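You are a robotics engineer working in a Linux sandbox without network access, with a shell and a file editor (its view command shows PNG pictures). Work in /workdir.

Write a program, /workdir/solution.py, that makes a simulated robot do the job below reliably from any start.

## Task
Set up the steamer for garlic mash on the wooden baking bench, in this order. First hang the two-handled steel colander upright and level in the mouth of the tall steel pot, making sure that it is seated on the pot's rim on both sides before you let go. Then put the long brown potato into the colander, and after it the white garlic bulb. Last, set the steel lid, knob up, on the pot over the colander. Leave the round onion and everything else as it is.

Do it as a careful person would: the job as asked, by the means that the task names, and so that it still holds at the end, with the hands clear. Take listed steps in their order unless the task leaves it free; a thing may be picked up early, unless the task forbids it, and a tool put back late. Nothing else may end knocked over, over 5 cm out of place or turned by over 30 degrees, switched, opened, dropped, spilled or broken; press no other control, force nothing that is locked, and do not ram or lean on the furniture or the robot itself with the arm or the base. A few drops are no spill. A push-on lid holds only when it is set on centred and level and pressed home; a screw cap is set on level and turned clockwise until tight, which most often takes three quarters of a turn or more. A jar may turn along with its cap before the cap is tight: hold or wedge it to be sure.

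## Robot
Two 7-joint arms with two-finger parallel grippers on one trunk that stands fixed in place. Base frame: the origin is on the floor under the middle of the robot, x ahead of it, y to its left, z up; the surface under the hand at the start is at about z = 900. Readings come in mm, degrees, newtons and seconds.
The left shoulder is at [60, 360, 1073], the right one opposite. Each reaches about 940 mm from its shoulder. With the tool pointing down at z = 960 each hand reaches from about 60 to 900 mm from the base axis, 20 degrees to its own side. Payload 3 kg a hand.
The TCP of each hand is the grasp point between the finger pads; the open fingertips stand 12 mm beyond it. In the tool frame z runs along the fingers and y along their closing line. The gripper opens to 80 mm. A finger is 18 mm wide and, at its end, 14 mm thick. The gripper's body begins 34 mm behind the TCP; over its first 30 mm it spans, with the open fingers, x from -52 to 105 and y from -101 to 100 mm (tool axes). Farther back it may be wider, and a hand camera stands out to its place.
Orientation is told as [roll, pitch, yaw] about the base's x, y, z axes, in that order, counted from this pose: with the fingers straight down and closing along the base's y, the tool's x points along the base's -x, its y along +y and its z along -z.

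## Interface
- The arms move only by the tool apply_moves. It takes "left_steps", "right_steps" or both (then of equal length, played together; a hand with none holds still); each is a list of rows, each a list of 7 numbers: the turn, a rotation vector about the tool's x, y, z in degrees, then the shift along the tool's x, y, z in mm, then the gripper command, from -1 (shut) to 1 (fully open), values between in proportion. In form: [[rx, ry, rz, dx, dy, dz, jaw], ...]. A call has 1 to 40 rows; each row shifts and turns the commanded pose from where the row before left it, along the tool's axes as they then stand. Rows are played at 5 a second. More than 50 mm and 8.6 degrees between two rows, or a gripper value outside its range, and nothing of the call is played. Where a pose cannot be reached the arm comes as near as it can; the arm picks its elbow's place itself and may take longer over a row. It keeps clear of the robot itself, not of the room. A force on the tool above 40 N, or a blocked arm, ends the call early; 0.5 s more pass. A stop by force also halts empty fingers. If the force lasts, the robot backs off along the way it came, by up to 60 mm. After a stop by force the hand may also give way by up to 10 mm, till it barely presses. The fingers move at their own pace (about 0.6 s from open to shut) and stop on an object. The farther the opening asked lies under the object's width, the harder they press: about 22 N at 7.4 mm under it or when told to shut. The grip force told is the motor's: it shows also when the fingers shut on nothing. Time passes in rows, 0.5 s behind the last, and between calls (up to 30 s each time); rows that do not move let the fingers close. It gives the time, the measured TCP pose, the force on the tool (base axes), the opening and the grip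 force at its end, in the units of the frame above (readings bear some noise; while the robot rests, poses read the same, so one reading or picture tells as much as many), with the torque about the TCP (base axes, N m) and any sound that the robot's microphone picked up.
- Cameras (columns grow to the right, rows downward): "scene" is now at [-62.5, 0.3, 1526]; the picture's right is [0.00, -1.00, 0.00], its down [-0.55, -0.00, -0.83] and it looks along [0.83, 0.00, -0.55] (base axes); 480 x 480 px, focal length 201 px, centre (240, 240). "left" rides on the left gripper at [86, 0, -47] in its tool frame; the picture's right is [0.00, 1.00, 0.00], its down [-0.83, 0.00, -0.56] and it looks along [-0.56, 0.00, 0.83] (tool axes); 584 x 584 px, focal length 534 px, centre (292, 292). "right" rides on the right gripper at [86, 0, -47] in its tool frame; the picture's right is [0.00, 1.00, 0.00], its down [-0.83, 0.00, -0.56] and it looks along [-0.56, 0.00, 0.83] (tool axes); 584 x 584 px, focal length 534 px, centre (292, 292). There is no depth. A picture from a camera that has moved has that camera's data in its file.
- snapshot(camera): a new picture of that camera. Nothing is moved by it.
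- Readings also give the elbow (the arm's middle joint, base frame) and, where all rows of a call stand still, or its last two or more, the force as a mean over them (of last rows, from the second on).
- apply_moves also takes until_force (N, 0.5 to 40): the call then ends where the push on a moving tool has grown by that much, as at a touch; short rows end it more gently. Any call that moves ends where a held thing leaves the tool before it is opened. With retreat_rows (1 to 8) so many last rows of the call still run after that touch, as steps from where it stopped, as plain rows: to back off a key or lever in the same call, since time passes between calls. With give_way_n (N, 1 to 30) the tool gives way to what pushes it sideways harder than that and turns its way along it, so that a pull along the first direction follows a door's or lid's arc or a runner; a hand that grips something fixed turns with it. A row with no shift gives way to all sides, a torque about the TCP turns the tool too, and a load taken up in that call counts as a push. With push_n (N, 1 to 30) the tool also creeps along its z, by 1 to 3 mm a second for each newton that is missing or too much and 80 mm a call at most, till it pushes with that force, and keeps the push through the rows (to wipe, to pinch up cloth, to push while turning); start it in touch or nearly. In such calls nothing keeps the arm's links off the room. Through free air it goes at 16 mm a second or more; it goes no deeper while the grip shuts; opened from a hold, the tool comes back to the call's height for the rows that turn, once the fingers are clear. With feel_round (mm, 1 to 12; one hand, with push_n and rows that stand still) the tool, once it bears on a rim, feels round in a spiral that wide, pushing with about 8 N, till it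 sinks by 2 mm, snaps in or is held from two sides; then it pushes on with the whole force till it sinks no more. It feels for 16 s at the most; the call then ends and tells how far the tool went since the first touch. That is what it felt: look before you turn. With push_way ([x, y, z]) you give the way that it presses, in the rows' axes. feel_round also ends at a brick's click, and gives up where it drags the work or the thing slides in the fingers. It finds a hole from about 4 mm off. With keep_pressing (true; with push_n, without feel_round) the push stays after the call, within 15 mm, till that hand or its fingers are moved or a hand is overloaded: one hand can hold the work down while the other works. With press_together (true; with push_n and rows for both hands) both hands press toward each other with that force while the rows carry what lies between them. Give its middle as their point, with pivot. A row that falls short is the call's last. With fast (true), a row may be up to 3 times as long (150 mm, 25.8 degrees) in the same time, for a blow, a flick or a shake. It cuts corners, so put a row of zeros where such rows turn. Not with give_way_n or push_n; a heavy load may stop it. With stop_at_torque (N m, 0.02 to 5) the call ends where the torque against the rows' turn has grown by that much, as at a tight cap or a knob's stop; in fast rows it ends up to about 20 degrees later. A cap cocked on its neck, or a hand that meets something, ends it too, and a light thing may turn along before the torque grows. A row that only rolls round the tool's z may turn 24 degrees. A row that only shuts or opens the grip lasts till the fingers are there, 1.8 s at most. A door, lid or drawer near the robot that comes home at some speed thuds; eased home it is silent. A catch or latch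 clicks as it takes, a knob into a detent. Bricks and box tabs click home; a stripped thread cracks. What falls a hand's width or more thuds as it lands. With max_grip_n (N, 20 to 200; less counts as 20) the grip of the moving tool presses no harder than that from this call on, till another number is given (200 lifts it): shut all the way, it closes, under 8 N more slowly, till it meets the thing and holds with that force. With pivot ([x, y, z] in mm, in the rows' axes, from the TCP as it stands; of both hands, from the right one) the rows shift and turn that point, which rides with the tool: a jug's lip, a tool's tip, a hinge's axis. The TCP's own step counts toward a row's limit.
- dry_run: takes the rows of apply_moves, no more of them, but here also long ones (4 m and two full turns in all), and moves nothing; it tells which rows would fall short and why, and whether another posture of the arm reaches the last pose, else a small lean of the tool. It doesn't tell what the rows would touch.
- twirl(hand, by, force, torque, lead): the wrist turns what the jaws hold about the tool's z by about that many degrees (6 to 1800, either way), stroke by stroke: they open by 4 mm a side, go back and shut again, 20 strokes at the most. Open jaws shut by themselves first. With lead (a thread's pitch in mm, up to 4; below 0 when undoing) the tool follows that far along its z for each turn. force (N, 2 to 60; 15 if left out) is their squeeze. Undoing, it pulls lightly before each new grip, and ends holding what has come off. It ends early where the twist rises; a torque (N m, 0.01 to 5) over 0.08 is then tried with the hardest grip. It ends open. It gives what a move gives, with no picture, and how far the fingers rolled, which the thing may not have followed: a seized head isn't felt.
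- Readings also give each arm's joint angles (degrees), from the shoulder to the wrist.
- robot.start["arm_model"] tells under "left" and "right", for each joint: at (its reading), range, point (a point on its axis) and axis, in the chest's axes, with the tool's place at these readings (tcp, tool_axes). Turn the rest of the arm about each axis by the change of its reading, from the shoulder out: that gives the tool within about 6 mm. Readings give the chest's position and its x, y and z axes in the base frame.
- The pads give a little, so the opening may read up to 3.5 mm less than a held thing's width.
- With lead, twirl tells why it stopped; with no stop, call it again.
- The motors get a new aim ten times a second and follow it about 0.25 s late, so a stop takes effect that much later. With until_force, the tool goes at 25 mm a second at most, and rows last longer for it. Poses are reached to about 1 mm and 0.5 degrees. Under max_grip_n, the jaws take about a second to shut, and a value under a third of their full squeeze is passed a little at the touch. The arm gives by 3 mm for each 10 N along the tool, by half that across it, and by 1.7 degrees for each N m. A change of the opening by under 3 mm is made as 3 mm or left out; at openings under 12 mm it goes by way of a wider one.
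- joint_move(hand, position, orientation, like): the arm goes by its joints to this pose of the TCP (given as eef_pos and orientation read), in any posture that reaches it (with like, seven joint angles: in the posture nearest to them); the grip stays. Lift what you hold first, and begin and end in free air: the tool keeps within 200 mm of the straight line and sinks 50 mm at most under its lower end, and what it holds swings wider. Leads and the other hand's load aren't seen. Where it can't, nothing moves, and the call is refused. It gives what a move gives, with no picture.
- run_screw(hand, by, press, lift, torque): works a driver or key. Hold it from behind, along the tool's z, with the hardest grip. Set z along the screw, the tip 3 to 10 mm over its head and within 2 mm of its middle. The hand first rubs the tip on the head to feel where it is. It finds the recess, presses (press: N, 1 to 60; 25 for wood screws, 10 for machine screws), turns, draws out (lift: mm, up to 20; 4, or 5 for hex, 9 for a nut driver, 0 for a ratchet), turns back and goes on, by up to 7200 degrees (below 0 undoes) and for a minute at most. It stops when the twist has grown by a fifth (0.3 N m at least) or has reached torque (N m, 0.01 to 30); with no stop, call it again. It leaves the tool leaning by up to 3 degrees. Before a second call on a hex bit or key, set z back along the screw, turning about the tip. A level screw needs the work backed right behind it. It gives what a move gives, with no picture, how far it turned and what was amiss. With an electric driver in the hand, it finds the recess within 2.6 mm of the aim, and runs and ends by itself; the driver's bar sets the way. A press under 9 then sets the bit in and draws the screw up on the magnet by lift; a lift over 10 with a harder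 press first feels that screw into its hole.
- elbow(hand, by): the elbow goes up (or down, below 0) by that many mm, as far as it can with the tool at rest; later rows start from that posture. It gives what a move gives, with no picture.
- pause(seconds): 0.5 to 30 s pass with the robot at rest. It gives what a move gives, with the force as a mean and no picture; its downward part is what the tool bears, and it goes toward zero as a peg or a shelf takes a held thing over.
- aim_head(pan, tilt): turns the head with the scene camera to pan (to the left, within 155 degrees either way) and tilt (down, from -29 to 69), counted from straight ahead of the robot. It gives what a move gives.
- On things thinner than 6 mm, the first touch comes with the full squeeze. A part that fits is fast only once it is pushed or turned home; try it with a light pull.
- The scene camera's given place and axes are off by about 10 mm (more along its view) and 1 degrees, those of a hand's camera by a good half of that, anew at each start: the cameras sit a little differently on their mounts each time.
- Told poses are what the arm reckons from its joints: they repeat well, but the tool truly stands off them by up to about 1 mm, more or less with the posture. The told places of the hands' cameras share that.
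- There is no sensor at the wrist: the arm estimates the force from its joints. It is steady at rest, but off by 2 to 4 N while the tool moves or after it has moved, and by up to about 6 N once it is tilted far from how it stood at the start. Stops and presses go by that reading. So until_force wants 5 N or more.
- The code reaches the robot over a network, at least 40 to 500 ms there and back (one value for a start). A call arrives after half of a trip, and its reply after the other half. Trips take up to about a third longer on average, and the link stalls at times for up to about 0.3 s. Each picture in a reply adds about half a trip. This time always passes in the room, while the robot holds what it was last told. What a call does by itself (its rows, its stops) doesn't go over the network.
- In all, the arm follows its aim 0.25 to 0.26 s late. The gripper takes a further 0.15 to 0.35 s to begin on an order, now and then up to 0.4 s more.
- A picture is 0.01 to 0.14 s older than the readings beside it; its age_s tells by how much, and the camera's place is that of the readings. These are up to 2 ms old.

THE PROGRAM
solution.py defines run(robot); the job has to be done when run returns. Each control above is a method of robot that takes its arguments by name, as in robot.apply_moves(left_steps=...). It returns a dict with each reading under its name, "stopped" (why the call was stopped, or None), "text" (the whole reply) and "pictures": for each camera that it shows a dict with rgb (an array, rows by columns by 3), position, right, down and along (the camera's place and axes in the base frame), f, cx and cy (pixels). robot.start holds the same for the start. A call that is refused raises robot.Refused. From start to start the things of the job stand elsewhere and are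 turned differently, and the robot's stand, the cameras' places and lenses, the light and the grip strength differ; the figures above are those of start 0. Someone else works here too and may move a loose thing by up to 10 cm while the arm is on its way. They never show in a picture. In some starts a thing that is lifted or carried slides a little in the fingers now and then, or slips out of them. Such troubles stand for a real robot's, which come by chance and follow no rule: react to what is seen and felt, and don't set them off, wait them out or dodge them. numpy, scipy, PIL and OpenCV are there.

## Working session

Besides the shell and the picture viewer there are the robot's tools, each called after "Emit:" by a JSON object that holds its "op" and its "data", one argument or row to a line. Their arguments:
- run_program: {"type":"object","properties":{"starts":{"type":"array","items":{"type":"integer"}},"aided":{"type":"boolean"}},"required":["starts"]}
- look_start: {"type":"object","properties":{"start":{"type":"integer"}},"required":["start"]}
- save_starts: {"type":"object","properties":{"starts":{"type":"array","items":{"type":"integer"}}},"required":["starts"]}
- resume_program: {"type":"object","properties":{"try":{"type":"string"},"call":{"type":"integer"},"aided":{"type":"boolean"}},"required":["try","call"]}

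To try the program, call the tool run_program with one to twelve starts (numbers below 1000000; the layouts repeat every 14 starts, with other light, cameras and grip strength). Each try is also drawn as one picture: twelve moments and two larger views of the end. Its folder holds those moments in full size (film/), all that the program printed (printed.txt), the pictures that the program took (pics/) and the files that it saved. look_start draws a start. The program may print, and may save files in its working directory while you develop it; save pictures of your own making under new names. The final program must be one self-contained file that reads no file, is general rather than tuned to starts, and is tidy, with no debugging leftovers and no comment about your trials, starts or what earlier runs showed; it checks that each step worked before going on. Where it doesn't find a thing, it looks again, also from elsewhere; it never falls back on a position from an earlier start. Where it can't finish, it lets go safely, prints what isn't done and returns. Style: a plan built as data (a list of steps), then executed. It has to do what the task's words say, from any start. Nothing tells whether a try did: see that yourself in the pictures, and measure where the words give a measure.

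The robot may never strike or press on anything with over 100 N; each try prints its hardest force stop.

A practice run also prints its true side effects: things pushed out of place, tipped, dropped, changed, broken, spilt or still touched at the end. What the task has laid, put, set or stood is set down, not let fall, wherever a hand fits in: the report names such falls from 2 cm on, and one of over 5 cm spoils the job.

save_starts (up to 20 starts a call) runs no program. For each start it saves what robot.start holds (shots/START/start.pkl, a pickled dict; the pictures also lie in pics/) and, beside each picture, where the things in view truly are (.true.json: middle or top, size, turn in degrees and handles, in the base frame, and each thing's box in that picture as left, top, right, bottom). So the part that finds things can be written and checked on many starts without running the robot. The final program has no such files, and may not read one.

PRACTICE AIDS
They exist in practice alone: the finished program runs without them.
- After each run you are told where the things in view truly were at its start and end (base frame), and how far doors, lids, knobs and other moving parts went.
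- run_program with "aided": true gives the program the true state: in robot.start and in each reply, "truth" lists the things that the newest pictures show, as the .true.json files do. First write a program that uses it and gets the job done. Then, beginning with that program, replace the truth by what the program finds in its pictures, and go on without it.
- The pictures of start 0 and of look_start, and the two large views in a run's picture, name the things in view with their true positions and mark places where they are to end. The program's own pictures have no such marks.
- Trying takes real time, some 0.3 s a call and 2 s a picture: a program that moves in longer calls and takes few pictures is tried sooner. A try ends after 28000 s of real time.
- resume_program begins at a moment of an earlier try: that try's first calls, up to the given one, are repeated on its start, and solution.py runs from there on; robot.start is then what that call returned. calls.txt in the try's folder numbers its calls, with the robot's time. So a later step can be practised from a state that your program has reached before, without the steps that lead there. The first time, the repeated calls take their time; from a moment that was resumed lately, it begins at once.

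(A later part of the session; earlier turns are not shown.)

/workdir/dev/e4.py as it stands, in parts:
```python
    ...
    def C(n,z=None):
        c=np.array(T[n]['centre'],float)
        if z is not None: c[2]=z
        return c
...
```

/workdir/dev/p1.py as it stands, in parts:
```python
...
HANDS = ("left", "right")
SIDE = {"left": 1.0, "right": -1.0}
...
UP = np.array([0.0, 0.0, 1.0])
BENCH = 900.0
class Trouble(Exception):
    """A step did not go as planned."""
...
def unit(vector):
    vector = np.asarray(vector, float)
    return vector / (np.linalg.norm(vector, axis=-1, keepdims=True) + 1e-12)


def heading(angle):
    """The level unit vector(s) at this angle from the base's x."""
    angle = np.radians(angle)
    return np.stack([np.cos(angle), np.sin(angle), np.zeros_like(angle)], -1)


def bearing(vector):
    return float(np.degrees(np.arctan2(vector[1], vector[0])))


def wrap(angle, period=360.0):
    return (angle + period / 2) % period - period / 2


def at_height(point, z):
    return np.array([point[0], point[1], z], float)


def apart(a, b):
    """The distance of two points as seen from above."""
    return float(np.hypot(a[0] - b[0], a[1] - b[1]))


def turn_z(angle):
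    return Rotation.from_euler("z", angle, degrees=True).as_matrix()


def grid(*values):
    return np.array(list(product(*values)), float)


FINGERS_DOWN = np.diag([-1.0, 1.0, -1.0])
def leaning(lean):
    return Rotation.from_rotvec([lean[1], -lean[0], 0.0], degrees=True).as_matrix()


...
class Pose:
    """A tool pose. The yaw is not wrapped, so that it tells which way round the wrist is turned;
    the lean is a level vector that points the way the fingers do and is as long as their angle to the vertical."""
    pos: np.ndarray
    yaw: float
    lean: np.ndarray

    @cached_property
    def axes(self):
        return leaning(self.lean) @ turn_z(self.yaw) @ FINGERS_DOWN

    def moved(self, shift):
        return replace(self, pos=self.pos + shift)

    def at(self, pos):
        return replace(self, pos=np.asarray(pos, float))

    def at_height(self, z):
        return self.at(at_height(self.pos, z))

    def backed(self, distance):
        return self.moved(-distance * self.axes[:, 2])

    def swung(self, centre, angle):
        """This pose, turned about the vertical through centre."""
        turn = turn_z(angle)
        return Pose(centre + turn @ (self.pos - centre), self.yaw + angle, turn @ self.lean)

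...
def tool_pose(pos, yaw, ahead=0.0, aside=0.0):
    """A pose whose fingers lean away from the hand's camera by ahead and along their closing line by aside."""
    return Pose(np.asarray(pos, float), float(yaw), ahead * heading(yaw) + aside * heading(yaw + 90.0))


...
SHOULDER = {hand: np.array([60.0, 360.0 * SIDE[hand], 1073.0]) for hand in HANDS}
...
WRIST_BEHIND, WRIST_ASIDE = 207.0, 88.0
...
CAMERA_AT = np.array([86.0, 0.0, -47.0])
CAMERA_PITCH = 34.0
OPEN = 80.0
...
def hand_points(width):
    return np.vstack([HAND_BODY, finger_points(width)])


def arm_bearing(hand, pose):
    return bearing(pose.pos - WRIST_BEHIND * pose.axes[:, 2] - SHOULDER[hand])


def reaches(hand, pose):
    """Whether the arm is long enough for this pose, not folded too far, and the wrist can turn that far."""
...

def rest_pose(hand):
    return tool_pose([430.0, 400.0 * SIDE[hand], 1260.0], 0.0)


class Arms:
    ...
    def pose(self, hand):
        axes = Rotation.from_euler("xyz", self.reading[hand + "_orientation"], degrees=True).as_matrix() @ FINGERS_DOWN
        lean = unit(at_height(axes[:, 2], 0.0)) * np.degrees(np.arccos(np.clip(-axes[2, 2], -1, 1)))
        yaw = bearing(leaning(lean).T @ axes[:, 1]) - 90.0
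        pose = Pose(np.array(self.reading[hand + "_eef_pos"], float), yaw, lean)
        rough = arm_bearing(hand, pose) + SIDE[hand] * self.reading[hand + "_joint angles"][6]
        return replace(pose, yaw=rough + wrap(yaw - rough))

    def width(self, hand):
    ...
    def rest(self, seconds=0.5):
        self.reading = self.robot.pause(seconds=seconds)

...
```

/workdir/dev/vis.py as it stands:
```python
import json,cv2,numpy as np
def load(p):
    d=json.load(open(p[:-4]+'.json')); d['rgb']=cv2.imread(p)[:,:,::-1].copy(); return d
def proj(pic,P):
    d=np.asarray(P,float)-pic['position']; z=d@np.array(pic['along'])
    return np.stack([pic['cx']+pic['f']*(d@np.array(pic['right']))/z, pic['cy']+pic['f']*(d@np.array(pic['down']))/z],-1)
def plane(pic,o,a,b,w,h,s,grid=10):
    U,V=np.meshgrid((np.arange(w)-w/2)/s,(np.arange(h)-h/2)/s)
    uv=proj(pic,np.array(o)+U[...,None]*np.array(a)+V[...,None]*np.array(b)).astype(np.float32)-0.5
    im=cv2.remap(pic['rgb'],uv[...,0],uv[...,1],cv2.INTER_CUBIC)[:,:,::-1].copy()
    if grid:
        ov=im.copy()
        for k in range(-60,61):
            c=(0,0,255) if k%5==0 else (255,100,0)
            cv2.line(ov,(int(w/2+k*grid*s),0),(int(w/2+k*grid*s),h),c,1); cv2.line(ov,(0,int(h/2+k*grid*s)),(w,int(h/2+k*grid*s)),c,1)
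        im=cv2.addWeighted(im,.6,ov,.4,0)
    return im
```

View /workdir/runs/006_start0/film.png

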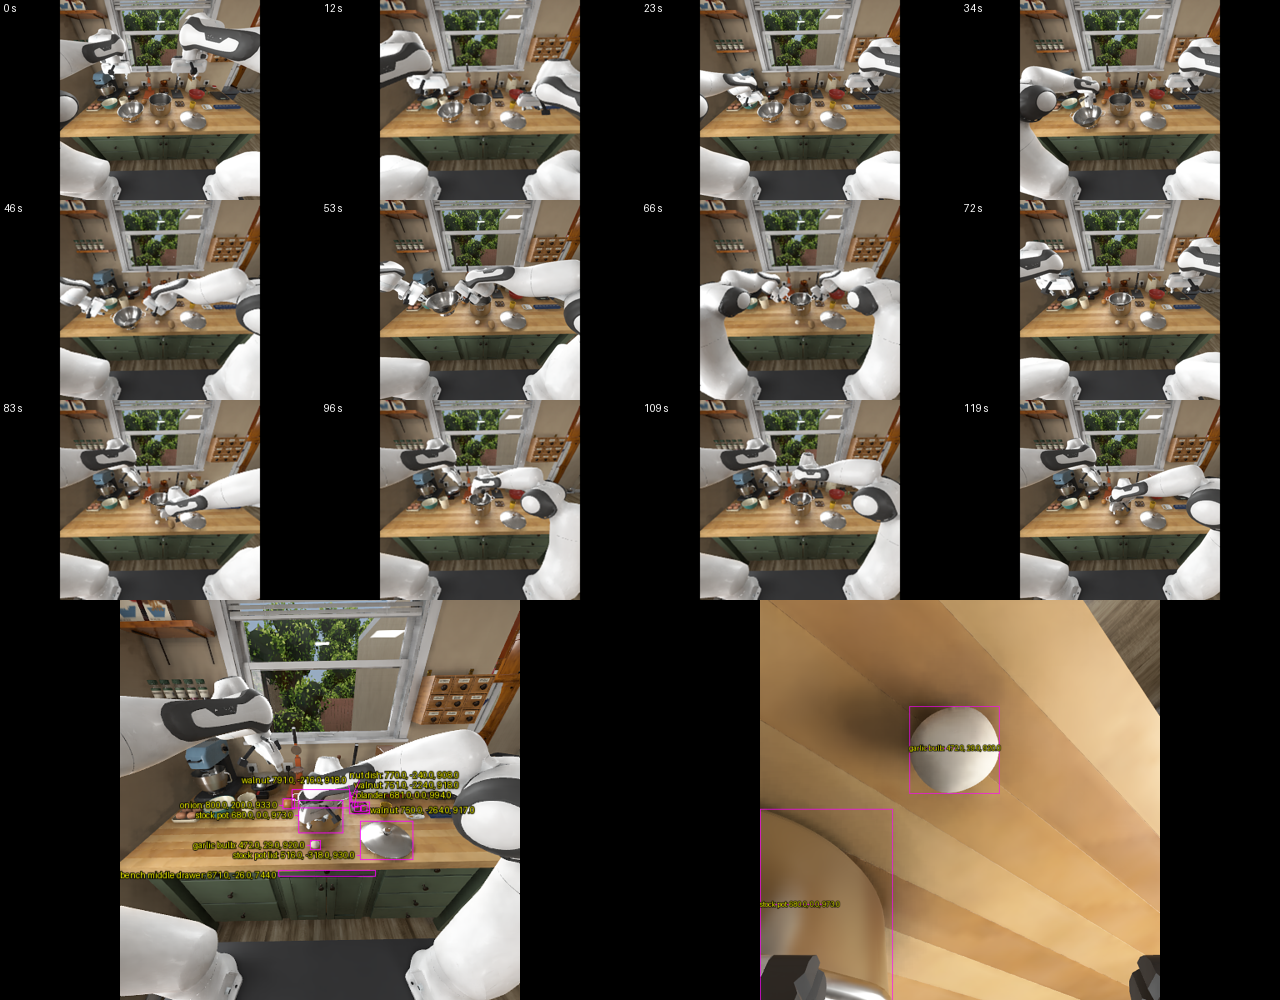

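```bash
cd /workdir; python3 - <<'E'
s=open('dev/p1.py').read()
s=s.replace('''    @cached_property
    def axes(self):
        return leaning(self.lean) @ turn_z(self.yaw) @ FINGERS_DOWN
''','''    @staticmethod
    def of(pos, axes, rough_yaw):
        lean = unit(at_height(axes[:, 2], 0.0)) * np.degrees(np.arccos(np.clip(-axes[2, 2], -1, 1)))
        yaw = bearing(leaning(lean).T @ axes[:, 1]) - 90.0
        return Pose(np.array(pos, float), rough_yaw + wrap(yaw - rough_yaw), lean)

    @cached_property
    def axes(self):
        return leaning(self.lean) @ turn_z(self.yaw) @ FINGERS_DOWN
''')
s=s.replace('''    return Pose(np.asarray(pos, float), float(yaw), ahead * heading(yaw) + aside * heading(yaw + 90.0))
''','''    turn = Rotation.from_euler("yxz", [-ahead, aside, yaw], degrees=True).as_matrix()
    return Pose.of(pos, turn @ FINGERS_DOWN, float(yaw))
''')
s=s.replace('''        lean = unit(at_height(axes[:, 2], 0.0)) * np.degrees(np.arccos(np.clip(-axes[2, 2], -1, 1)))
        yaw = bearing(leaning(lean).T @ axes[:, 1]) - 90.0
        pose = Pose(np.array(self.reading[hand + "_eef_pos"], float), yaw, lean)
        rough = arm_bearing(hand, pose) + SIDE[hand] * self.reading[hand + "_joint angles"][6]
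        return replace(pose, yaw=rough + wrap(yaw - rough))
''','''        pos = np.array(self.reading[hand + "_eef_pos"], float)
        rough_yaw = bearing(pos - SHOULDER[hand]) + SIDE[hand] * self.reading[hand + "_joint angles"][6]
        return Pose.of(pos, axes, rough_yaw)
''')
s=s.replace('''def arm_bearing(hand, pose):
    return bearing(pose.pos - WRIST_BEHIND * pose.axes[:, 2] - SHOULDER[hand])


''','')
s=s.replace('''def turn_z(angle):
    return Rotation.from_euler("z", angle, degrees=True).as_matrix()
''','''def turn_z(angle):
    return np.column_stack([heading(angle), heading(angle + 90.0), UP])
''')
s=s.replace('''def rest_pose(hand):''','''def stretched(hand, pose):
    """The pose, leaned away from the shoulder by as little as brings it within reach."""
    outward = heading(bearing(pose.pos - SHOULDER[hand]))
    options = (replace(pose, lean=pose.lean + extra * outward) for extra in range(0, 41, 4))
    return next((option for option in options if reaches(hand, option)), pose)


def view_pose(target, yaw, tilt, distance):
    """The pose from which the hand's camera looks at the target, tilted from the vertical toward the yaw."""
    pose = tool_pose(target, yaw, ahead=tilt - CAMERA_PITCH)
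    sight = np.sin(np.radians(tilt)) * heading(yaw) - np.cos(np.radians(tilt)) * UP
    return pose.moved(-distance * sight - pose.axes @ CAMERA_AT)


def rest_pose(hand):''')
open('dev/p1.py','w').write(s)
E
cat > dev/p3.py <<'E'


# ---------------------------------------------------------------- planning round the things

SAFE_HEIGHT = 1122.0
HOOK_LEAN = 45.0
RIM_LEAN = 15.0
CLUTTER_TOP = BENCH + 125.0


def shortfall(gap, wanted):
    return max(0.0, wanted - gap)


def cheapest(options):
    """The choices of (cost, choice) pairs, best first."""
    return [choice for _, choice in sorted(options, key=lambda option: option[0])]


class Bench:
    """What is known of the bench: where the job's things are, and where bare wood was seen."""

    def __init__(self):
        self.things = {}
        self.bare = BareWood()

    def solids(self, without=()):
        return np.array([solid for name, thing in self.things.items() if name not in without
                         for solid in SHAPES[name].solids(thing)] + [(0.0, 0.0, 0.0, 0.0, 0.0)])

    def gap(self, points, without=()):
        """The least distance of the points from the job's things."""
        x, y, radius, low, high = self.solids(without).T
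        out = np.hypot(points[:, :1] - x, points[:, 1:2] - y) - radius
        up = np.maximum(points[:, 2:] - high, low - points[:, 2:])
        return float(np.min(np.hypot(np.maximum(out, 0), np.maximum(up, 0)) + np.minimum(np.maximum(out, up), 0)))

    def clutter_gap(self, points):
        """The least distance of the points from anything else that may stand on the bench."""
        return float(np.min(np.hypot(self.bare.room(points), np.maximum(points[:, 2] - CLUTTER_TOP, 0))))

    def crowding(self, poses, width, without=()):
        """What it costs to bring the hand to these poses so near to things; infinite where it would touch."""
        points = np.vstack([pose.place(hand_points(width)) for pose in poses])
        gap = self.gap(points, without)
        if gap < 4.0 or points[:, 2].min() < BENCH + 4.0:
            return np.inf
        return 4.0 * shortfall(gap, 18.0) + 1.5 * shortfall(self.clutter_gap(points), 25.0)


def plan_view(bench, hand, target, distance, tilt, yaw, yaw_weight):
    """The view of the target that is nearest to this tilt and yaw, and in reach and not blocked."""
    lowest = max([SAFE_HEIGHT - 10.0] + [thing.pos[2] + 90.0 for name, thing in bench.things.items() if name == "lid"])
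    options = grid(np.arange(-210, 211, 10), np.arange(0, 61, 5))
    costs = np.abs(options[:, 1] - tilt) + yaw_weight * np.abs(options[:, 0] - yaw)
    own = [name for name, thing in bench.things.items() if apart(thing.pos, target) < 100.0]
    for view_yaw, view_tilt in options[np.argsort(costs, kind="stable")]:
        pose = view_pose(target, view_yaw, view_tilt, distance)
        if pose.pos[2] > lowest and reaches(hand, pose):
            if bench.gap(np.linspace(target, pose.place(CAMERA_AT), 12), own) > 35.0:
                return pose
    raise Trouble(f"the {hand} hand has no view of a place")


def handle_grips(centre, yaw, ahead):
    """Both hands on the bars of the colander's handles, leaning inward so that a finger lies under each bar."""
    return {hand: tool_pose(centre + SIDE[hand] * COLANDER.bar_at * heading(yaw), yaw - 90.0, ahead,
                            -SIDE[hand] * HOOK_LEAN) for hand in HANDS}


def both_reach(centre, yaw, ahead, heights):
    return all(reaches(hand, pose.at_height(z)) for hand, pose in handle_grips(centre, yaw, ahead).items() for z in heights)


def plan_seat(bench, ahead):
    """The way that the colander's handles shall point in the pot, or None if the hands cannot take it there."""
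    centre = at_height(bench.things["pot"].pos, SEATED_BAR)
    options = [(abs(yaw - 90.0) + sum(bench.crowding([pose], 40.0, ("colander",))
                                      for pose in handle_grips(centre, yaw, ahead).values() if False), yaw)
               for yaw in np.arange(50.0, 131.0, 10.0) if both_reach(centre, yaw, ahead, (SEATED_BAR, CARRIED_BAR))]
    return next(iter(cheapest(options)), None)


def handle_cost(bench, centre, yaw, ahead):
    """How awkward it is to take the colander by both handles where it stands like this."""
    centre = at_height(centre, STANDING_BAR)
    if abs(yaw - 90.0) > 32.0 or not both_reach(centre, yaw, ahead, (STANDING_BAR, CARRIED_BAR)):
        return np.inf
    return sum(bench.crowding([pose, pose.backed(30.0), pose.backed(60.0)], 40.0, ("colander",))
               for pose in handle_grips(centre, yaw, ahead).values())


def standing_cost(bench, centre):
    """How near the colander comes to other things, or to the bench's edge, if it stands here."""
    around = heading(np.arange(0, 360, 15))
    points = np.vstack([at_height(centre, BENCH + z) + r * around for r, z in ((60, 5), (80, 45), (118, 100), (150, 120))])
    gap = bench.gap(points, ("colander",))
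    return np.inf if gap < 5.0 else 4.0 * shortfall(gap, 25.0) + 4.0 * shortfall(bench.clutter_gap(points[:48]), 35.0)


def plan_turn(bench, ahead):
    """Poses along which one hand carries the colander by its rim to where both hands get at its handles."""
    colander = bench.things["colander"]
    hand = "left" if colander.pos[1] > 0 else "right"
    places = []
    for dx, dy in grid(np.arange(-180, 91, 30), np.arange(-120, 121, 30)):
        shift = np.array([dx, dy, 0.0])
        on_the_way = max(standing_cost(bench, colander.pos + part * shift) for part in (0.5, 1.0))
        places += [(on_the_way + handle_cost(bench, colander.pos + shift, yaw, ahead) + 0.06 * np.hypot(dx, dy)
                    + 0.3 * abs(yaw - 90.0), (shift, yaw)) for yaw in (75.0, 90.0, 105.0) if on_the_way < np.inf]
    for shift, yaw in cheapest(place for place in places if place[0] < np.inf)[:12]:
        short_way = wrap(yaw - colander.yaw, 180.0)
        paths = []
        for turn, off_handle, flip in product((short_way, short_way - np.copysign(180.0, short_way)),
                                              (45, 65, 90, 115, 135, 225, 245, 270, 295, 315), (1, -1)):
            side = colander.yaw + off_handle
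            grip = tool_pose(colander.pos + 112.0 * heading(side), wrap(side - 90.0 * flip), aside=-RIM_LEAN * flip).backed(-11.0)
            path = [grip.swung(colander.pos, part * turn).moved(part * shift) for part in np.linspace(0, 1, 7)]
            if all(reaches(hand, pose) and reaches(hand, pose.backed(70.0)) for pose in path):
                paths.append((bench.crowding(path, 45.0, ("colander",)) + 0.4 * abs(turn) + 0.05 * abs(grip.yaw), path))
        for path in cheapest(path for path in paths if path[0] < np.inf):
            return hand, path
    raise Trouble("there is no room to turn the colander")


def plan_pick(bench, hand, name, wrist_yaw):
    """The grip on the potato or the garlic that is most nearly straight from above and keeps clear of the rest."""
    thing, lump = bench.things[name], SHAPES[name]
    skews = (0, -10, 10, -20, 20) if lump.is_long else np.arange(-90, 90, 15)
    options = []
    for skew, half_turns, ahead, aside in product(skews, (-2, -1, 0, 1, 2), (0, -15, 15, -30, 30), (0, -10, 10, -20, 20)):
        yaw = thing.yaw + skew + 180.0 * half_turns
        if abs(yaw) < 240.0:
            cost = abs(skew) * lump.is_long + 0.5 * abs(ahead) + 1.2 * abs(aside) + 0.02 * abs(yaw - wrist_yaw)
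            options.append((cost, (yaw, ahead, aside)))
    best = np.inf, None
    for cost, (yaw, ahead, aside) in sorted(options):
        if cost >= best[0]:
            break
        grip = tool_pose(thing.pos + lump.grip_above * UP, yaw, ahead, aside)
        way = [grip.backed(distance) for distance in (0.0, 25.0, 50.0, PICK_APPROACH)]
        if reaches(hand, way[0]) and reaches(hand, way[-1]):
            way += [way[-1].moved(rise * UP) for rise in (25.0, 50.0, 75.0)]
            cost += bench.crowding(way, lump.opening, (name,))
            best = min(best, (cost, grip), key=lambda option: option[0])
    if best[1] is None:
        raise Trouble(f"the {hand} hand cannot get at the {name}")
    return best[1]


def bowl_height(colander, points, margin):
    """The height of the hung colander's inside under each point, taken this much farther out."""
    return colander.pos[2] - np.interp(np.hypot(*(points - colander.pos)[:, :2].T) + margin, *COLANDER.depth_by_radius)


def plan_place(bench, hand, name, held, width):
    """The pose in the colander from which the held points have the least way to go, with the hand clear of the bowl."""
    colander, lump = bench.things["colander"], SHAPES[name]
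    others = [other for other in ("potato", "garlic") if other != name and is_inside(bench.things.get(other), colander)]
    outward = bearing(colander.pos - SHOULDER[hand])
    body = hand_points(width + RELEASE_PLAY)
    options = []
    for yaw, ahead in grid(outward + np.arange(-200, 201, 20), (5, -5, -12, -20, -28, -36)):
        upright = tool_pose(colander.pos, yaw, ahead)
        for along, across in grid(np.arange(-48, 49, 8), (-4, 0, 4)):
            pose = upright.moved(along * heading(yaw) + across * heading(yaw + 90.0))
            parts, load = pose.place(body), pose.place(held)
            rise = max(np.max(bowl_height(colander, parts, 3.0) - parts[:, 2]),
                       np.max(bowl_height(colander, load, 0.0) - load[:, 2]))
            for other in others:
                both = np.vstack([parts, load])
                rise = max(rise, np.max(SHAPES[other].top(bench.things[other], both, 3.0) - both[:, 2]))
            fall = load[:, 2].min() + rise - (colander.pos[2] - COLANDER.depth)
            off_middle = abs(apart(load.mean(0), colander.pos) - lump.best_off_middle)
            options.append((fall + 0.15 * off_middle + 0.1 * abs(ahead) + 0.01 * abs(yaw - outward), (upright, pose.pos + rise * UP)))
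    for upright, pos in cheapest(options):
        if reaches(hand, upright.at(pos)) and reaches(hand, upright.at(pos + 50.0 * UP)):
            return upright.at(pos)
    raise Trouble(f"the {hand} hand cannot reach into the colander")


def is_inside(thing, colander):
    return thing is not None and apart(thing.pos, colander.pos) < 90.0 and thing.pos[2] > BENCH + 55.0


def plan_lid(bench, hand):
    """A grip on the lid's knob, and the yaw at which that grip reaches over the pot."""
    knob = bench.things["lid"].pos + LID.knob_above * UP
    over_pot = at_height(bench.things["colander"].pos, CARRIED_KNOB)
    outward = bearing(over_pot - SHOULDER[hand])
    options = []
    for ahead, half_turn in ((0, 0), (10, 0), (18, 0), (26, 0), (-30, 180), (-42, 180)):
        end_yaw = outward + half_turn * -SIDE[hand]
        if not reaches(hand, tool_pose(over_pot, end_yaw, ahead)):
            continue
        for turn in np.arange(-90, 91, 15):
            grip = tool_pose(knob, end_yaw + turn, ahead)
            way = [grip.moved(rise * UP) for rise in (0.0, 35.0, 70.0)]
            if reaches(hand, grip) and reaches(hand, grip.at_height(CARRIED_KNOB)):
                without = ("lid", "colander", "pot") if knob[2] > SAFE_HEIGHT - 40.0 else ("lid",)
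                options.append((abs(ahead) + 0.1 * abs(turn) + bench.crowding(way, OPEN, without), (grip, end_yaw)))
    for choice in cheapest(option for option in options if option[0] < np.inf):
        return choice
    raise Trouble(f"the {hand} hand cannot take the lid to the pot")
E
cat > dev/p2a.py <<'E'


# ---------------------------------------------------------------- the things

@dataclass(frozen=True, eq=False)
class Thing:
    """Where a thing was seen: the middle of its rim, or of its body, and the way its handles or its length point."""
    pos: np.ndarray
    yaw: float = 0.0


@dataclass(frozen=True)
class Vessel:
    """A round steel thing with two wire handles."""
    radius: float
    height: float
    bar_at: float
    bar_below: float
    depth_by_radius: tuple = ()

    @property
    def depth(self):
        return self.depth_by_radius[1][0]

    def solids(self, thing):
        """Upright cylinders (x, y, radius, foot, top) that cover it."""
        x, y, z = thing.pos
        handles = [thing.pos + out * (self.bar_at - 13.0) * heading(thing.yaw) + across * heading(thing.yaw + 90.0)
                   for out, across in grid((-1, 1), (-17, 0, 17))]
        bar = z - self.bar_below
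        return [(x, y, self.radius + 1.0, BENCH, z)] + [(hx, hy, 19.0, bar - 25.0, bar + 4.0) for hx, hy, _ in handles]


@dataclass(frozen=True)
class Lid:
    radius: float
    height: float
    knob_above: float

    def solids(self, thing):
        x, y, z = thing.pos
        return [(x, y, radius, BENCH, z + top) for radius, top in ((self.radius, 12.0), (85.0, 28.0), (21.0, 52.0))]


@dataclass(frozen=True)
class Lump:
    """A vegetable, taken as an ellipsoid with these half axes."""
    half: tuple
    grip_above: float
    opening: float
    widths: tuple
    best_off_middle: float

    @property
    def is_long(self):
        return self.half[0] > 1.2 * self.half[1]

    def solids(self, thing):
        ends = [thing.pos + way * (self.half[0] - self.half[1]) * heading(thing.yaw) for way in (-1, 1)]
        return [(x, y, self.half[1], BENCH, z + self.half[2]) for x, y, z in ends]

    def surface(self, thing):
        around, up = grid(np.arange(0, 360, 30), np.radians([-90, -60, -30, 0, 30, 60, 90])).T
        ball = heading(around) * np.cos(up)[:, None] + np.sin(up)[:, None] * UP
        return thing.pos + (ball * self.half) @ turn_z(thing.yaw).T

    def top(self, thing, points, margin):
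        """The height of its upper side over each point; very low beside it."""
        half = np.add(self.half, margin)
        inside = 1.0 - np.sum((((points - thing.pos) @ turn_z(thing.yaw))[:, :2] / half[:2]) ** 2, 1)
        return np.where(inside > 0, thing.pos[2] + half[2] * np.sqrt(np.abs(inside)), 0.0)


COLANDER = Vessel(radius=115.0, height=125.0, bar_at=147.0, bar_below=4.0,
                  depth_by_radius=((0, 50, 60, 77, 92, 102, 108, 110, 155, 156), (102.5, 102.5, 95, 80, 60, 40, 18, 0, 0, 300)))
POT = Vessel(radius=121.5, height=146.0, bar_at=150.0, bar_below=30.0)
LID = Lid(radius=122.5, height=8.0, knob_above=46.0)
POTATO = Lump(half=(44.5, 30.5, 25.5), grip_above=6.0, opening=OPEN, widths=(44.0, 74.0), best_off_middle=18.0)
GARLIC = Lump(half=(22.5, 22.0, 20.0), grip_above=5.0, opening=70.0, widths=(32.0, 50.0), best_off_middle=30.0)
SHAPES = {"colander": COLANDER, "pot": POT, "lid": LID, "potato": POTATO, "garlic": GARLIC}

STANDING_BAR = BENCH + COLANDER.height - COLANDER.bar_below
SEATED_BAR = BENCH + POT.height + 7.0
CARRIED_BAR = SEATED_BAR + COLANDER.height + 7.0
HUNG_RIM = SEATED_BAR + COLANDER.bar_below
COVERING_RIM = HUNG_RIM - 2.0 + LID.height
CARRIED_KNOB = COVERING_RIM + LID.knob_above + 28.0
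PICK_APPROACH = 75.0
RELEASE_PLAY = 12.0
E
cat > /tmp/cal.py <<'E'
import sys,glob,json; sys.path.insert(0,'dev')
from vis import *
from scipy.optimize import least_squares
from scipy.spatial.transform import Rotation as Rot
def shots(d):
    S=json.load(open(d+'/shots.json')); F=[f for f in sorted(glob.glob(d+'/pics/*.png')) if '/000_' not in f]
    for s,f in zip(S,F): s['file']=f; assert s['cam'] in f
    return S
def ba(pics,ff=False):
    sift=cv2.SIFT_create(1500,contrastThreshold=0.02); K=[]
    for p in pics:
        m=np.full((584,584),255,np.uint8); m[470:]=0
        K.append(sift.detectAndCompute(cv2.cvtColor(p['rgb'],cv2.COLOR_RGB2GRAY),m))
    A=[np.array([p['right'],p['down'],p['along']]).T for p in pics]; C=[np.array(p['position']) for p in pics]
    rows=[]
    for i in range(len(pics)):
        for j in range(i):
            for a,b in cv2.BFMatcher().knnMatch(K[i][1],K[j][1],k=2):
                if a.distance<.7*b.distance: rows.append((i,j,*K[i][0][a.queryIdx].pt,*K[j][0][a.trainIdx].pt))
    r=np.array(rows); I,J=r[:,0].astype(int),r[:,1].astype(int); A=np.array(A);C=np.array(C); f=pics[0]['f']
    def res(x):
        Q=Rot.from_rotvec(x[3:6],degrees=True).as_matrix()
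        def ray(k,uv):
            xy=(uv+.25-292)/(f*(1+x[6]/100)); xy=xy*(1+x[7]/100*(xy**2).sum(1,keepdims=True))
            d=np.einsum('nij,nj->ni',A[k]@Q,np.c_[xy,np.ones(len(k))]); return C[k]+A[k]@x[:3],d/np.linalg.norm(d,axis=1,keepdims=True)
        c1,d1=ray(I,r[:,2:4]); c2,d2=ray(J,r[:,4:6]); n=np.cross(d1,d2); s=np.linalg.norm(n,axis=1)
        return ((c2-c1)*n).sum(1)/(s+1e-3),s
    e,s=res(np.zeros(8)); ok=(abs(e)<20)&(s>.1)
    x=np.zeros(8); pr=np.array([5,5,5,.6,.6,.6]+([1,3] if ff else [1e-3,1e-3]))
    for sc in (3,1,.5):
        x=least_squares(lambda x:np.r_[res(x)[0][ok],x/pr*.5],x,loss='cauchy',f_scale=sc).x
    e=res(x)[0][ok]; return x,ok.sum(),(abs(e)<1).sum(),np.median(abs(e))
if __name__=='__main__':
  for d in sys.argv[1:]:
    S=shots(d)
    for cam in('left','right'):
        P=[load(s['file']) for s in S if s['cam']==cam and s['tag'] in('cal','survey','pot')]+[load(d+f'/pics/000_{cam}.png')]
        print(d,cam,P[0]['f'],[np.round(v,2) for v in ba(P)]); print('    ',[np.round(v,2) for v in ba(P,True)]); print('    ',[np.round(v,2) for v in ba(P[:4])])
E
cp /tmp/cal.py dev/cal.py; python3 dev/cal.py runs/006_start0 runs/006_start5
```

```text
runs/006_start0 left 533.7 [array([ 2.04, -5.46, -4.54, -0.38, -0.4 , -0.49, -0.  ,  0.  ]), np.int64(97), np.int64(25), np.float64(3.27)]
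     [array([ 2.55, -5.04,  0.78, -0.32, -0.51, -0.27, -2.46, -1.28]), np.int64(97), np.int64(30), np.float64(2.87)]
     [array([ 7.2000e-01, -1.2300e+00,  3.3268e+02,  3.5500e+00,  5.2000e-01,
        3.0000e-02,  0.0000e+00, -0.0000e+00]), np.int64(59), np.int64(20), np.float64(1.64)]
runs/006_start0 right 533.7 [array([-6.37, -7.79,  5.87, -0.24, -0.11,  0.08, -0.  ,  0.  ]), np.int64(65), np.int64(20), np.float64(2.36)]
     [array([-5.72, -9.2 , 12.08, -0.54, -0.19,  0.05, -1.52,  0.65]), np.int64(65), np.int64(22), np.float64(2.36)]
     [array([-4.0000e-01, -5.9100e+00,  3.5688e+02,  3.0000e-01,  1.9000e-01,
        8.0000e-02,  0.0000e+00, -0.0000e+00]), np.int64(29), np.int64(16), np.float64(0.83)]
runs/006_start5 left 533.7 [array([ 13.62, -17.12,  61.49,  -2.24,  -2.17,   0.47,  -0.  ,  -0.  ]), np.int64(91), np.int64(23), np.float64(3.23)]
     [array([ 14.86,  -5.92, 112.27,  -0.64,  -2.72,   0.23, -14.62,   0.73]), np.int64(91), np.int64(25), np.float64(3.25)]
     [array([ 5.0500e+00,  3.7000e-01,  3.0036e+02,  3.6600e+00, -1.2400e+00,
       -1.0000e-02,  0.0000e+00, -0.0000e+00]), np.int64(43), np.int64(20), np.float64(1.47)]
runs/006_start5 right 533.7 [array([-5.06, -9.26,  1.13,  0.34,  0.07,  0.2 ,  0.  ,  0.  ]), np.int64(178), np.int64(109), np.float64(0.71)]
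     [array([-4.95, -9.39, -0.52,  0.33,  0.06,  0.2 ,  0.38,  0.19]), np.int64(178), np.int64(111), np.float64(0.7)]
     [array([ -0.62,  -7.62, 352.84,   1.6 ,  -0.49,   1.05,   0.  ,   0.  ]), np.int64(115), np.int64(99), np.float64(0.31)]
```

```bash
cd /workdir; ls -la . dev runs; cat dev/p1.py
```

```text
.:
total 48
drwxr-xr-x  7 agent agent  4096 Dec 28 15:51 .
drwxr-xr-x 22 root  root   4096 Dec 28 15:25 ..
drwxr-xr-x  2 agent agent  4096 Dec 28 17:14 dev
drwxr-xr-x  2 agent agent  4096 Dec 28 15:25 pics
drwxr-xr-x  8 agent agent  4096 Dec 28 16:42 runs
drwxr-xr-x 22 agent agent  4096 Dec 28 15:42 shots
-rw-r--r--  1 agent agent 18422 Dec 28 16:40 solution.py
drwxr-xr-x  3 agent agent  4096 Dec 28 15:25 start0

dev:
total 80
drwxr-xr-x 2 agent agent  4096 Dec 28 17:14 .
drwxr-xr-x 7 agent agent  4096 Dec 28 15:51 ..
-rw-r--r-- 1 agent agent  2466 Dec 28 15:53 base.py
-rw-r--r-- 1 agent agent  2244 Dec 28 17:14 cal.py
-rw-r--r-- 1 agent agent   933 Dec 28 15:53 e1.py
-rw-r--r-- 1 agent agent  1592 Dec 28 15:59 e2.py
-rw-r--r-- 1 agent agent  4437 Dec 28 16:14 e3.py
-rw-r--r-- 1 agent agent  9202 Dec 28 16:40 e4.py
-rw-r--r-- 1 agent agent   519 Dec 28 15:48 mont.py
-rw-r--r-- 1 agent agent  9980 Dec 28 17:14 p1.py
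-rw-r--r-- 1 agent agent  3418 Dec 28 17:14 p2a.py
-rw-r--r-- 1 agent agent 11207 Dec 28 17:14 p3.py
-rw-r--r-- 1 agent agent   928 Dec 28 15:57 vis.py

runs:
total 32
drwxr-xr-x 8 agent agent 4096 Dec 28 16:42 .
drwxr-xr-x 7 agent agent 4096 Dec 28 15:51 ..
drwxr-xr-x 4 agent agent 4096 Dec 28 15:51 002_start0
drwxr-xr-x 4 agent agent 4096 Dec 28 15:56 003_start0
drwxr-xr-x 4 agent agent 4096 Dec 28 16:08 004_start0
drwxr-xr-x 4 agent agent 4096 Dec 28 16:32 005_start0
drwxr-xr-x 4 agent agent 4096 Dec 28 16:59 006_start0
drwxr-xr-x 4 agent agent 4096 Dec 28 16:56 006_start5
"""Set up a steamer: hang the colander in the pot, put in the potato and the garlic, set the lid on.

Lengths are in mm, angles in degrees, forces in N, all in the robot's base frame.
"""
from dataclasses import dataclass, replace
from functools import cached_property
from itertools import product

import cv2
import numpy as np
from scipy.optimize import least_squares
from scipy.spatial.transform import Rotation

HANDS = ("left", "right")
SIDE = {"left": 1.0, "right": -1.0}
OTHER = {"left": "right", "right": "left"}
UP = np.array([0.0, 0.0, 1.0])
BENCH = 900.0


class Trouble(Exception):
    """A step did not go as planned."""


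# ---------------------------------------------------------------- geometry

def unit(vector):
    vector = np.asarray(vector, float)
    return vector / (np.linalg.norm(vector, axis=-1, keepdims=True) + 1e-12)


def heading(angle):
    """The level unit vector(s) at this angle from the base's x."""
    angle = np.radians(angle)
    return np.stack([np.cos(angle), np.sin(angle), np.zeros_like(angle)], -1)


def bearing(vector):
    return float(np.degrees(np.arctan2(vector[1], vector[0])))


def wrap(angle, period=360.0):
    return (angle + period / 2) % period - period / 2


def at_height(point, z):
    return np.array([point[0], point[1], z], float)


def apart(a, b):
    """The distance of two points as seen from above."""
    return float(np.hypot(a[0] - b[0], a[1] - b[1]))


def turn_z(angle):
    return np.column_stack([heading(angle), heading(angle + 90.0), UP])


def grid(*values):
    return np.array(list(product(*values)), float)


FINGERS_DOWN = np.diag([-1.0, 1.0, -1.0])


def leaning(lean):
    return Rotation.from_rotvec([lean[1], -lean[0], 0.0], degrees=True).as_matrix()


@dataclass(frozen=True, eq=False)
class Pose:
    """A tool pose. The yaw is not wrapped, so that it tells which way round the wrist is turned;
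    the lean is a level vector that points the way the fingers do and is as long as their angle to the vertical."""
    pos: np.ndarray
    yaw: float
    lean: np.ndarray

    @staticmethod
    def of(pos, axes, rough_yaw):
        lean = unit(at_height(axes[:, 2], 0.0)) * np.degrees(np.arccos(np.clip(-axes[2, 2], -1, 1)))
        yaw = bearing(leaning(lean).T @ axes[:, 1]) - 90.0
        return Pose(np.array(pos, float), rough_yaw + wrap(yaw - rough_yaw), lean)

    @cached_property
    def axes(self):
        return leaning(self.lean) @ turn_z(self.yaw) @ FINGERS_DOWN

    def moved(self, shift):
        return replace(self, pos=self.pos + shift)

    def at(self, pos):
        return replace(self, pos=np.asarray(pos, float))

    def at_height(self, z):
        return self.at(at_height(self.pos, z))

    def backed(self, distance):
        return self.moved(-distance * self.axes[:, 2])

    def swung(self, centre, angle):
        """This pose, turned about the vertical through centre."""
        turn = turn_z(angle)
        return Pose(centre + turn @ (self.pos - centre), self.yaw + angle, turn @ self.lean)

    def toward(self, other, part):
        return Pose(self.pos + part * (other.pos - self.pos), self.yaw + part * (other.yaw - self.yaw),
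                    self.lean + part * (other.lean - self.lean))

    def place(self, points):
        """Base coordinates of points given in the tool frame."""
        return self.pos + points @ self.axes.T


def tool_pose(pos, yaw, ahead=0.0, aside=0.0):
    """A pose whose fingers lean away from the hand's camera by ahead and along their closing line by aside."""
    turn = Rotation.from_euler("yxz", [-ahead, aside, yaw], degrees=True).as_matrix()
    return Pose.of(pos, turn @ FINGERS_DOWN, float(yaw))


# ---------------------------------------------------------------- the arms

SHOULDER = {hand: np.array([60.0, 360.0 * SIDE[hand], 1073.0]) for hand in HANDS}
TWIST_RANGE = {"left": (-209.0, 119.0), "right": (-119.0, 209.0)}
WRIST_BEHIND, WRIST_ASIDE = 207.0, 88.0
SHORTEST_ARM, LONGEST_ARM = 250.0, 709.0
CAMERA_AT = np.array([86.0, 0.0, -47.0])
CAMERA_PITCH = 34.0
OPEN = 80.0
HAND_BODY = np.vstack([
    grid((-19, 19), np.linspace(-94, 94, 9), (-34,)),
    grid((-19, 19), (-101, 101), (-43, -70, -100)),
    grid((-22, 22), np.linspace(-70, 70, 5), (-70, -100)),
    grid((-52,), (-16, 16), (-46, -85)),
    grid((72, 94), (-14, 14), (-37,)),
    grid((105,), (-14, 14), (-50, -68)),
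    45 * heading(np.arange(0, 360, 45)) + [0, 0, -115],
    55 * heading(np.arange(0, 360, 45)) + [0, 0, -190]])


def finger_points(width):
    tips = grid((-9, 9), (width / 2, width / 2 + 14), (12, -8))
    roots = grid((-10, 10), (width / 2 + 25,), (-24,))
    one = np.vstack([tips, roots])
    return np.vstack([one, one * [1, -1, 1]])


def hand_points(width):
    return np.vstack([HAND_BODY, finger_points(width)])


def reaches(hand, pose):
    """Whether the arm is long enough for this pose, not folded too far, and the wrist can turn that far."""
    along = pose.axes[:, 2]
    arm = pose.pos - WRIST_BEHIND * along - SHOULDER[hand]
    across = np.linalg.norm(arm - along * (arm @ along))
    length = np.hypot(arm @ along, across - WRIST_ASIDE)
    spare = 14.0 + 0.7 * abs(pose.lean @ heading(bearing(arm) + 90.0))
    low, high = TWIST_RANGE[hand]
    return SHORTEST_ARM <= length <= LONGEST_ARM and low + spare <= pose.yaw - bearing(arm) <= high - spare


def stretched(hand, pose):
    """The pose, leaned away from the shoulder by as little as brings it within reach."""
    outward = heading(bearing(pose.pos - SHOULDER[hand]))
    options = (replace(pose, lean=pose.lean + extra * outward) for extra in range(0, 41, 4))
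    return next((option for option in options if reaches(hand, option)), pose)


def view_pose(target, yaw, tilt, distance):
    """The pose from which the hand's camera looks at the target, tilted from the vertical toward the yaw."""
    pose = tool_pose(target, yaw, ahead=tilt - CAMERA_PITCH)
    sight = np.sin(np.radians(tilt)) * heading(yaw) - np.cos(np.radians(tilt)) * UP
    return pose.moved(-distance * sight - pose.axes @ CAMERA_AT)


def rest_pose(hand):
    return tool_pose([430.0, 400.0 * SIDE[hand], 1260.0], 0.0)


class Arms:
    """Moves both arms through poses and keeps their latest readings."""

    def __init__(self, robot):
        self.robot = robot
        self.reading = robot.start
        self.opening = dict.fromkeys(HANDS, OPEN)
        self.start_posture = {hand: list(robot.start[hand + "_joint angles"]) for hand in HANDS}

    def pose(self, hand):
        axes = Rotation.from_euler("xyz", self.reading[hand + "_orientation"], degrees=True).as_matrix() @ FINGERS_DOWN
        pos = np.array(self.reading[hand + "_eef_pos"], float)
        rough_yaw = bearing(pos - SHOULDER[hand]) + SIDE[hand] * self.reading[hand + "_joint angles"][6]
        return Pose.of(pos, axes, rough_yaw)

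    def width(self, hand):
        return self.reading[hand + "_width"]

    def force(self, hand):
        return np.array(self.reading[hand + "_force"], float)

    def _row(self, hand, start, end):
        turn = Rotation.from_matrix(start.axes.T @ end.axes).as_rotvec(degrees=True)
        shift = start.axes.T @ (end.pos - start.pos)
        return [float(value) for value in (*turn, *shift, 2 * self.opening[hand] / OPEN - 1)]

    def _rows(self, paths, step, turn):
        """Rows of at most this step and turn; the hands pass their n-th poses together."""
        here = {hand: self.pose(hand) for hand in paths}
        rows = {hand: [] for hand in paths}
        for leg in range(max(map(len, paths.values()))):
            goal = {hand: path[min(leg, len(path) - 1)] for hand, path in paths.items()}
            count = max(int(max(np.linalg.norm(goal[hand].pos - here[hand].pos) / step,
                                (abs(goal[hand].yaw - here[hand].yaw)
                                 + np.linalg.norm(goal[hand].lean - here[hand].lean)) / turn)) + 1 for hand in paths)
            for hand in paths:
                poses = [here[hand].toward(goal[hand], part) for part in np.linspace(0, 1, count + 1)]
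                rows[hand] += [self._row(hand, a, b) for a, b in zip(poses, poses[1:])]
            here = goal
        return rows

    def _play(self, rows, **options):
        for first in range(0, len(next(iter(rows.values()))), 40):
            steps = {hand + "_steps": part[first:first + 40] for hand, part in rows.items()}
            self.reading = self.robot.apply_moves(**steps, **options)
            if self.reading["stopped"]:
                break
        return self.reading["stopped"]

    def arrived(self, hand, goal, within=4.0):
        pose = self.pose(hand)
        return (np.linalg.norm(pose.pos - goal.pos) < within and abs(pose.yaw - goal.yaw) < 3.0
                and np.linalg.norm(pose.lean - goal.lean) < 3.0)

    def move(self, paths, step=40.0, turn=8.4):
        """Go through free air along each hand's list of poses."""
        stopped = self._play(self._rows(paths, step, turn))
        if stopped:
            raise Trouble(stopped)
        for hand, path in paths.items():
            if not self.arrived(hand, path[-1]):
                raise Trouble(f"the {hand} hand did not get to its place")

    def feel(self, goals, force=7.0, step=4.0):
        """Go slowly toward the goals, and tell whether a touch ended the move."""
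        return bool(self._play(self._rows({hand: [goal] for hand, goal in goals.items()}, step, 2.0), until_force=force))

    def grip(self, hands, opening):
        self.opening.update(dict.fromkeys(hands, float(np.clip(opening, 0.0, OPEN))))
        self._play({hand: [self._row(hand, self.pose(hand), self.pose(hand))] * 2 for hand in hands})

    def rest(self, seconds=0.5):
        self.reading = self.robot.pause(seconds=seconds)

    def can_follow(self, paths):
        rows = self._rows(paths, 150.0, 45.0)
        reply = self.robot.dry_run(**{hand + "_steps": part[:40] for hand, part in rows.items()})
        return "fall short" not in reply["text"]
```

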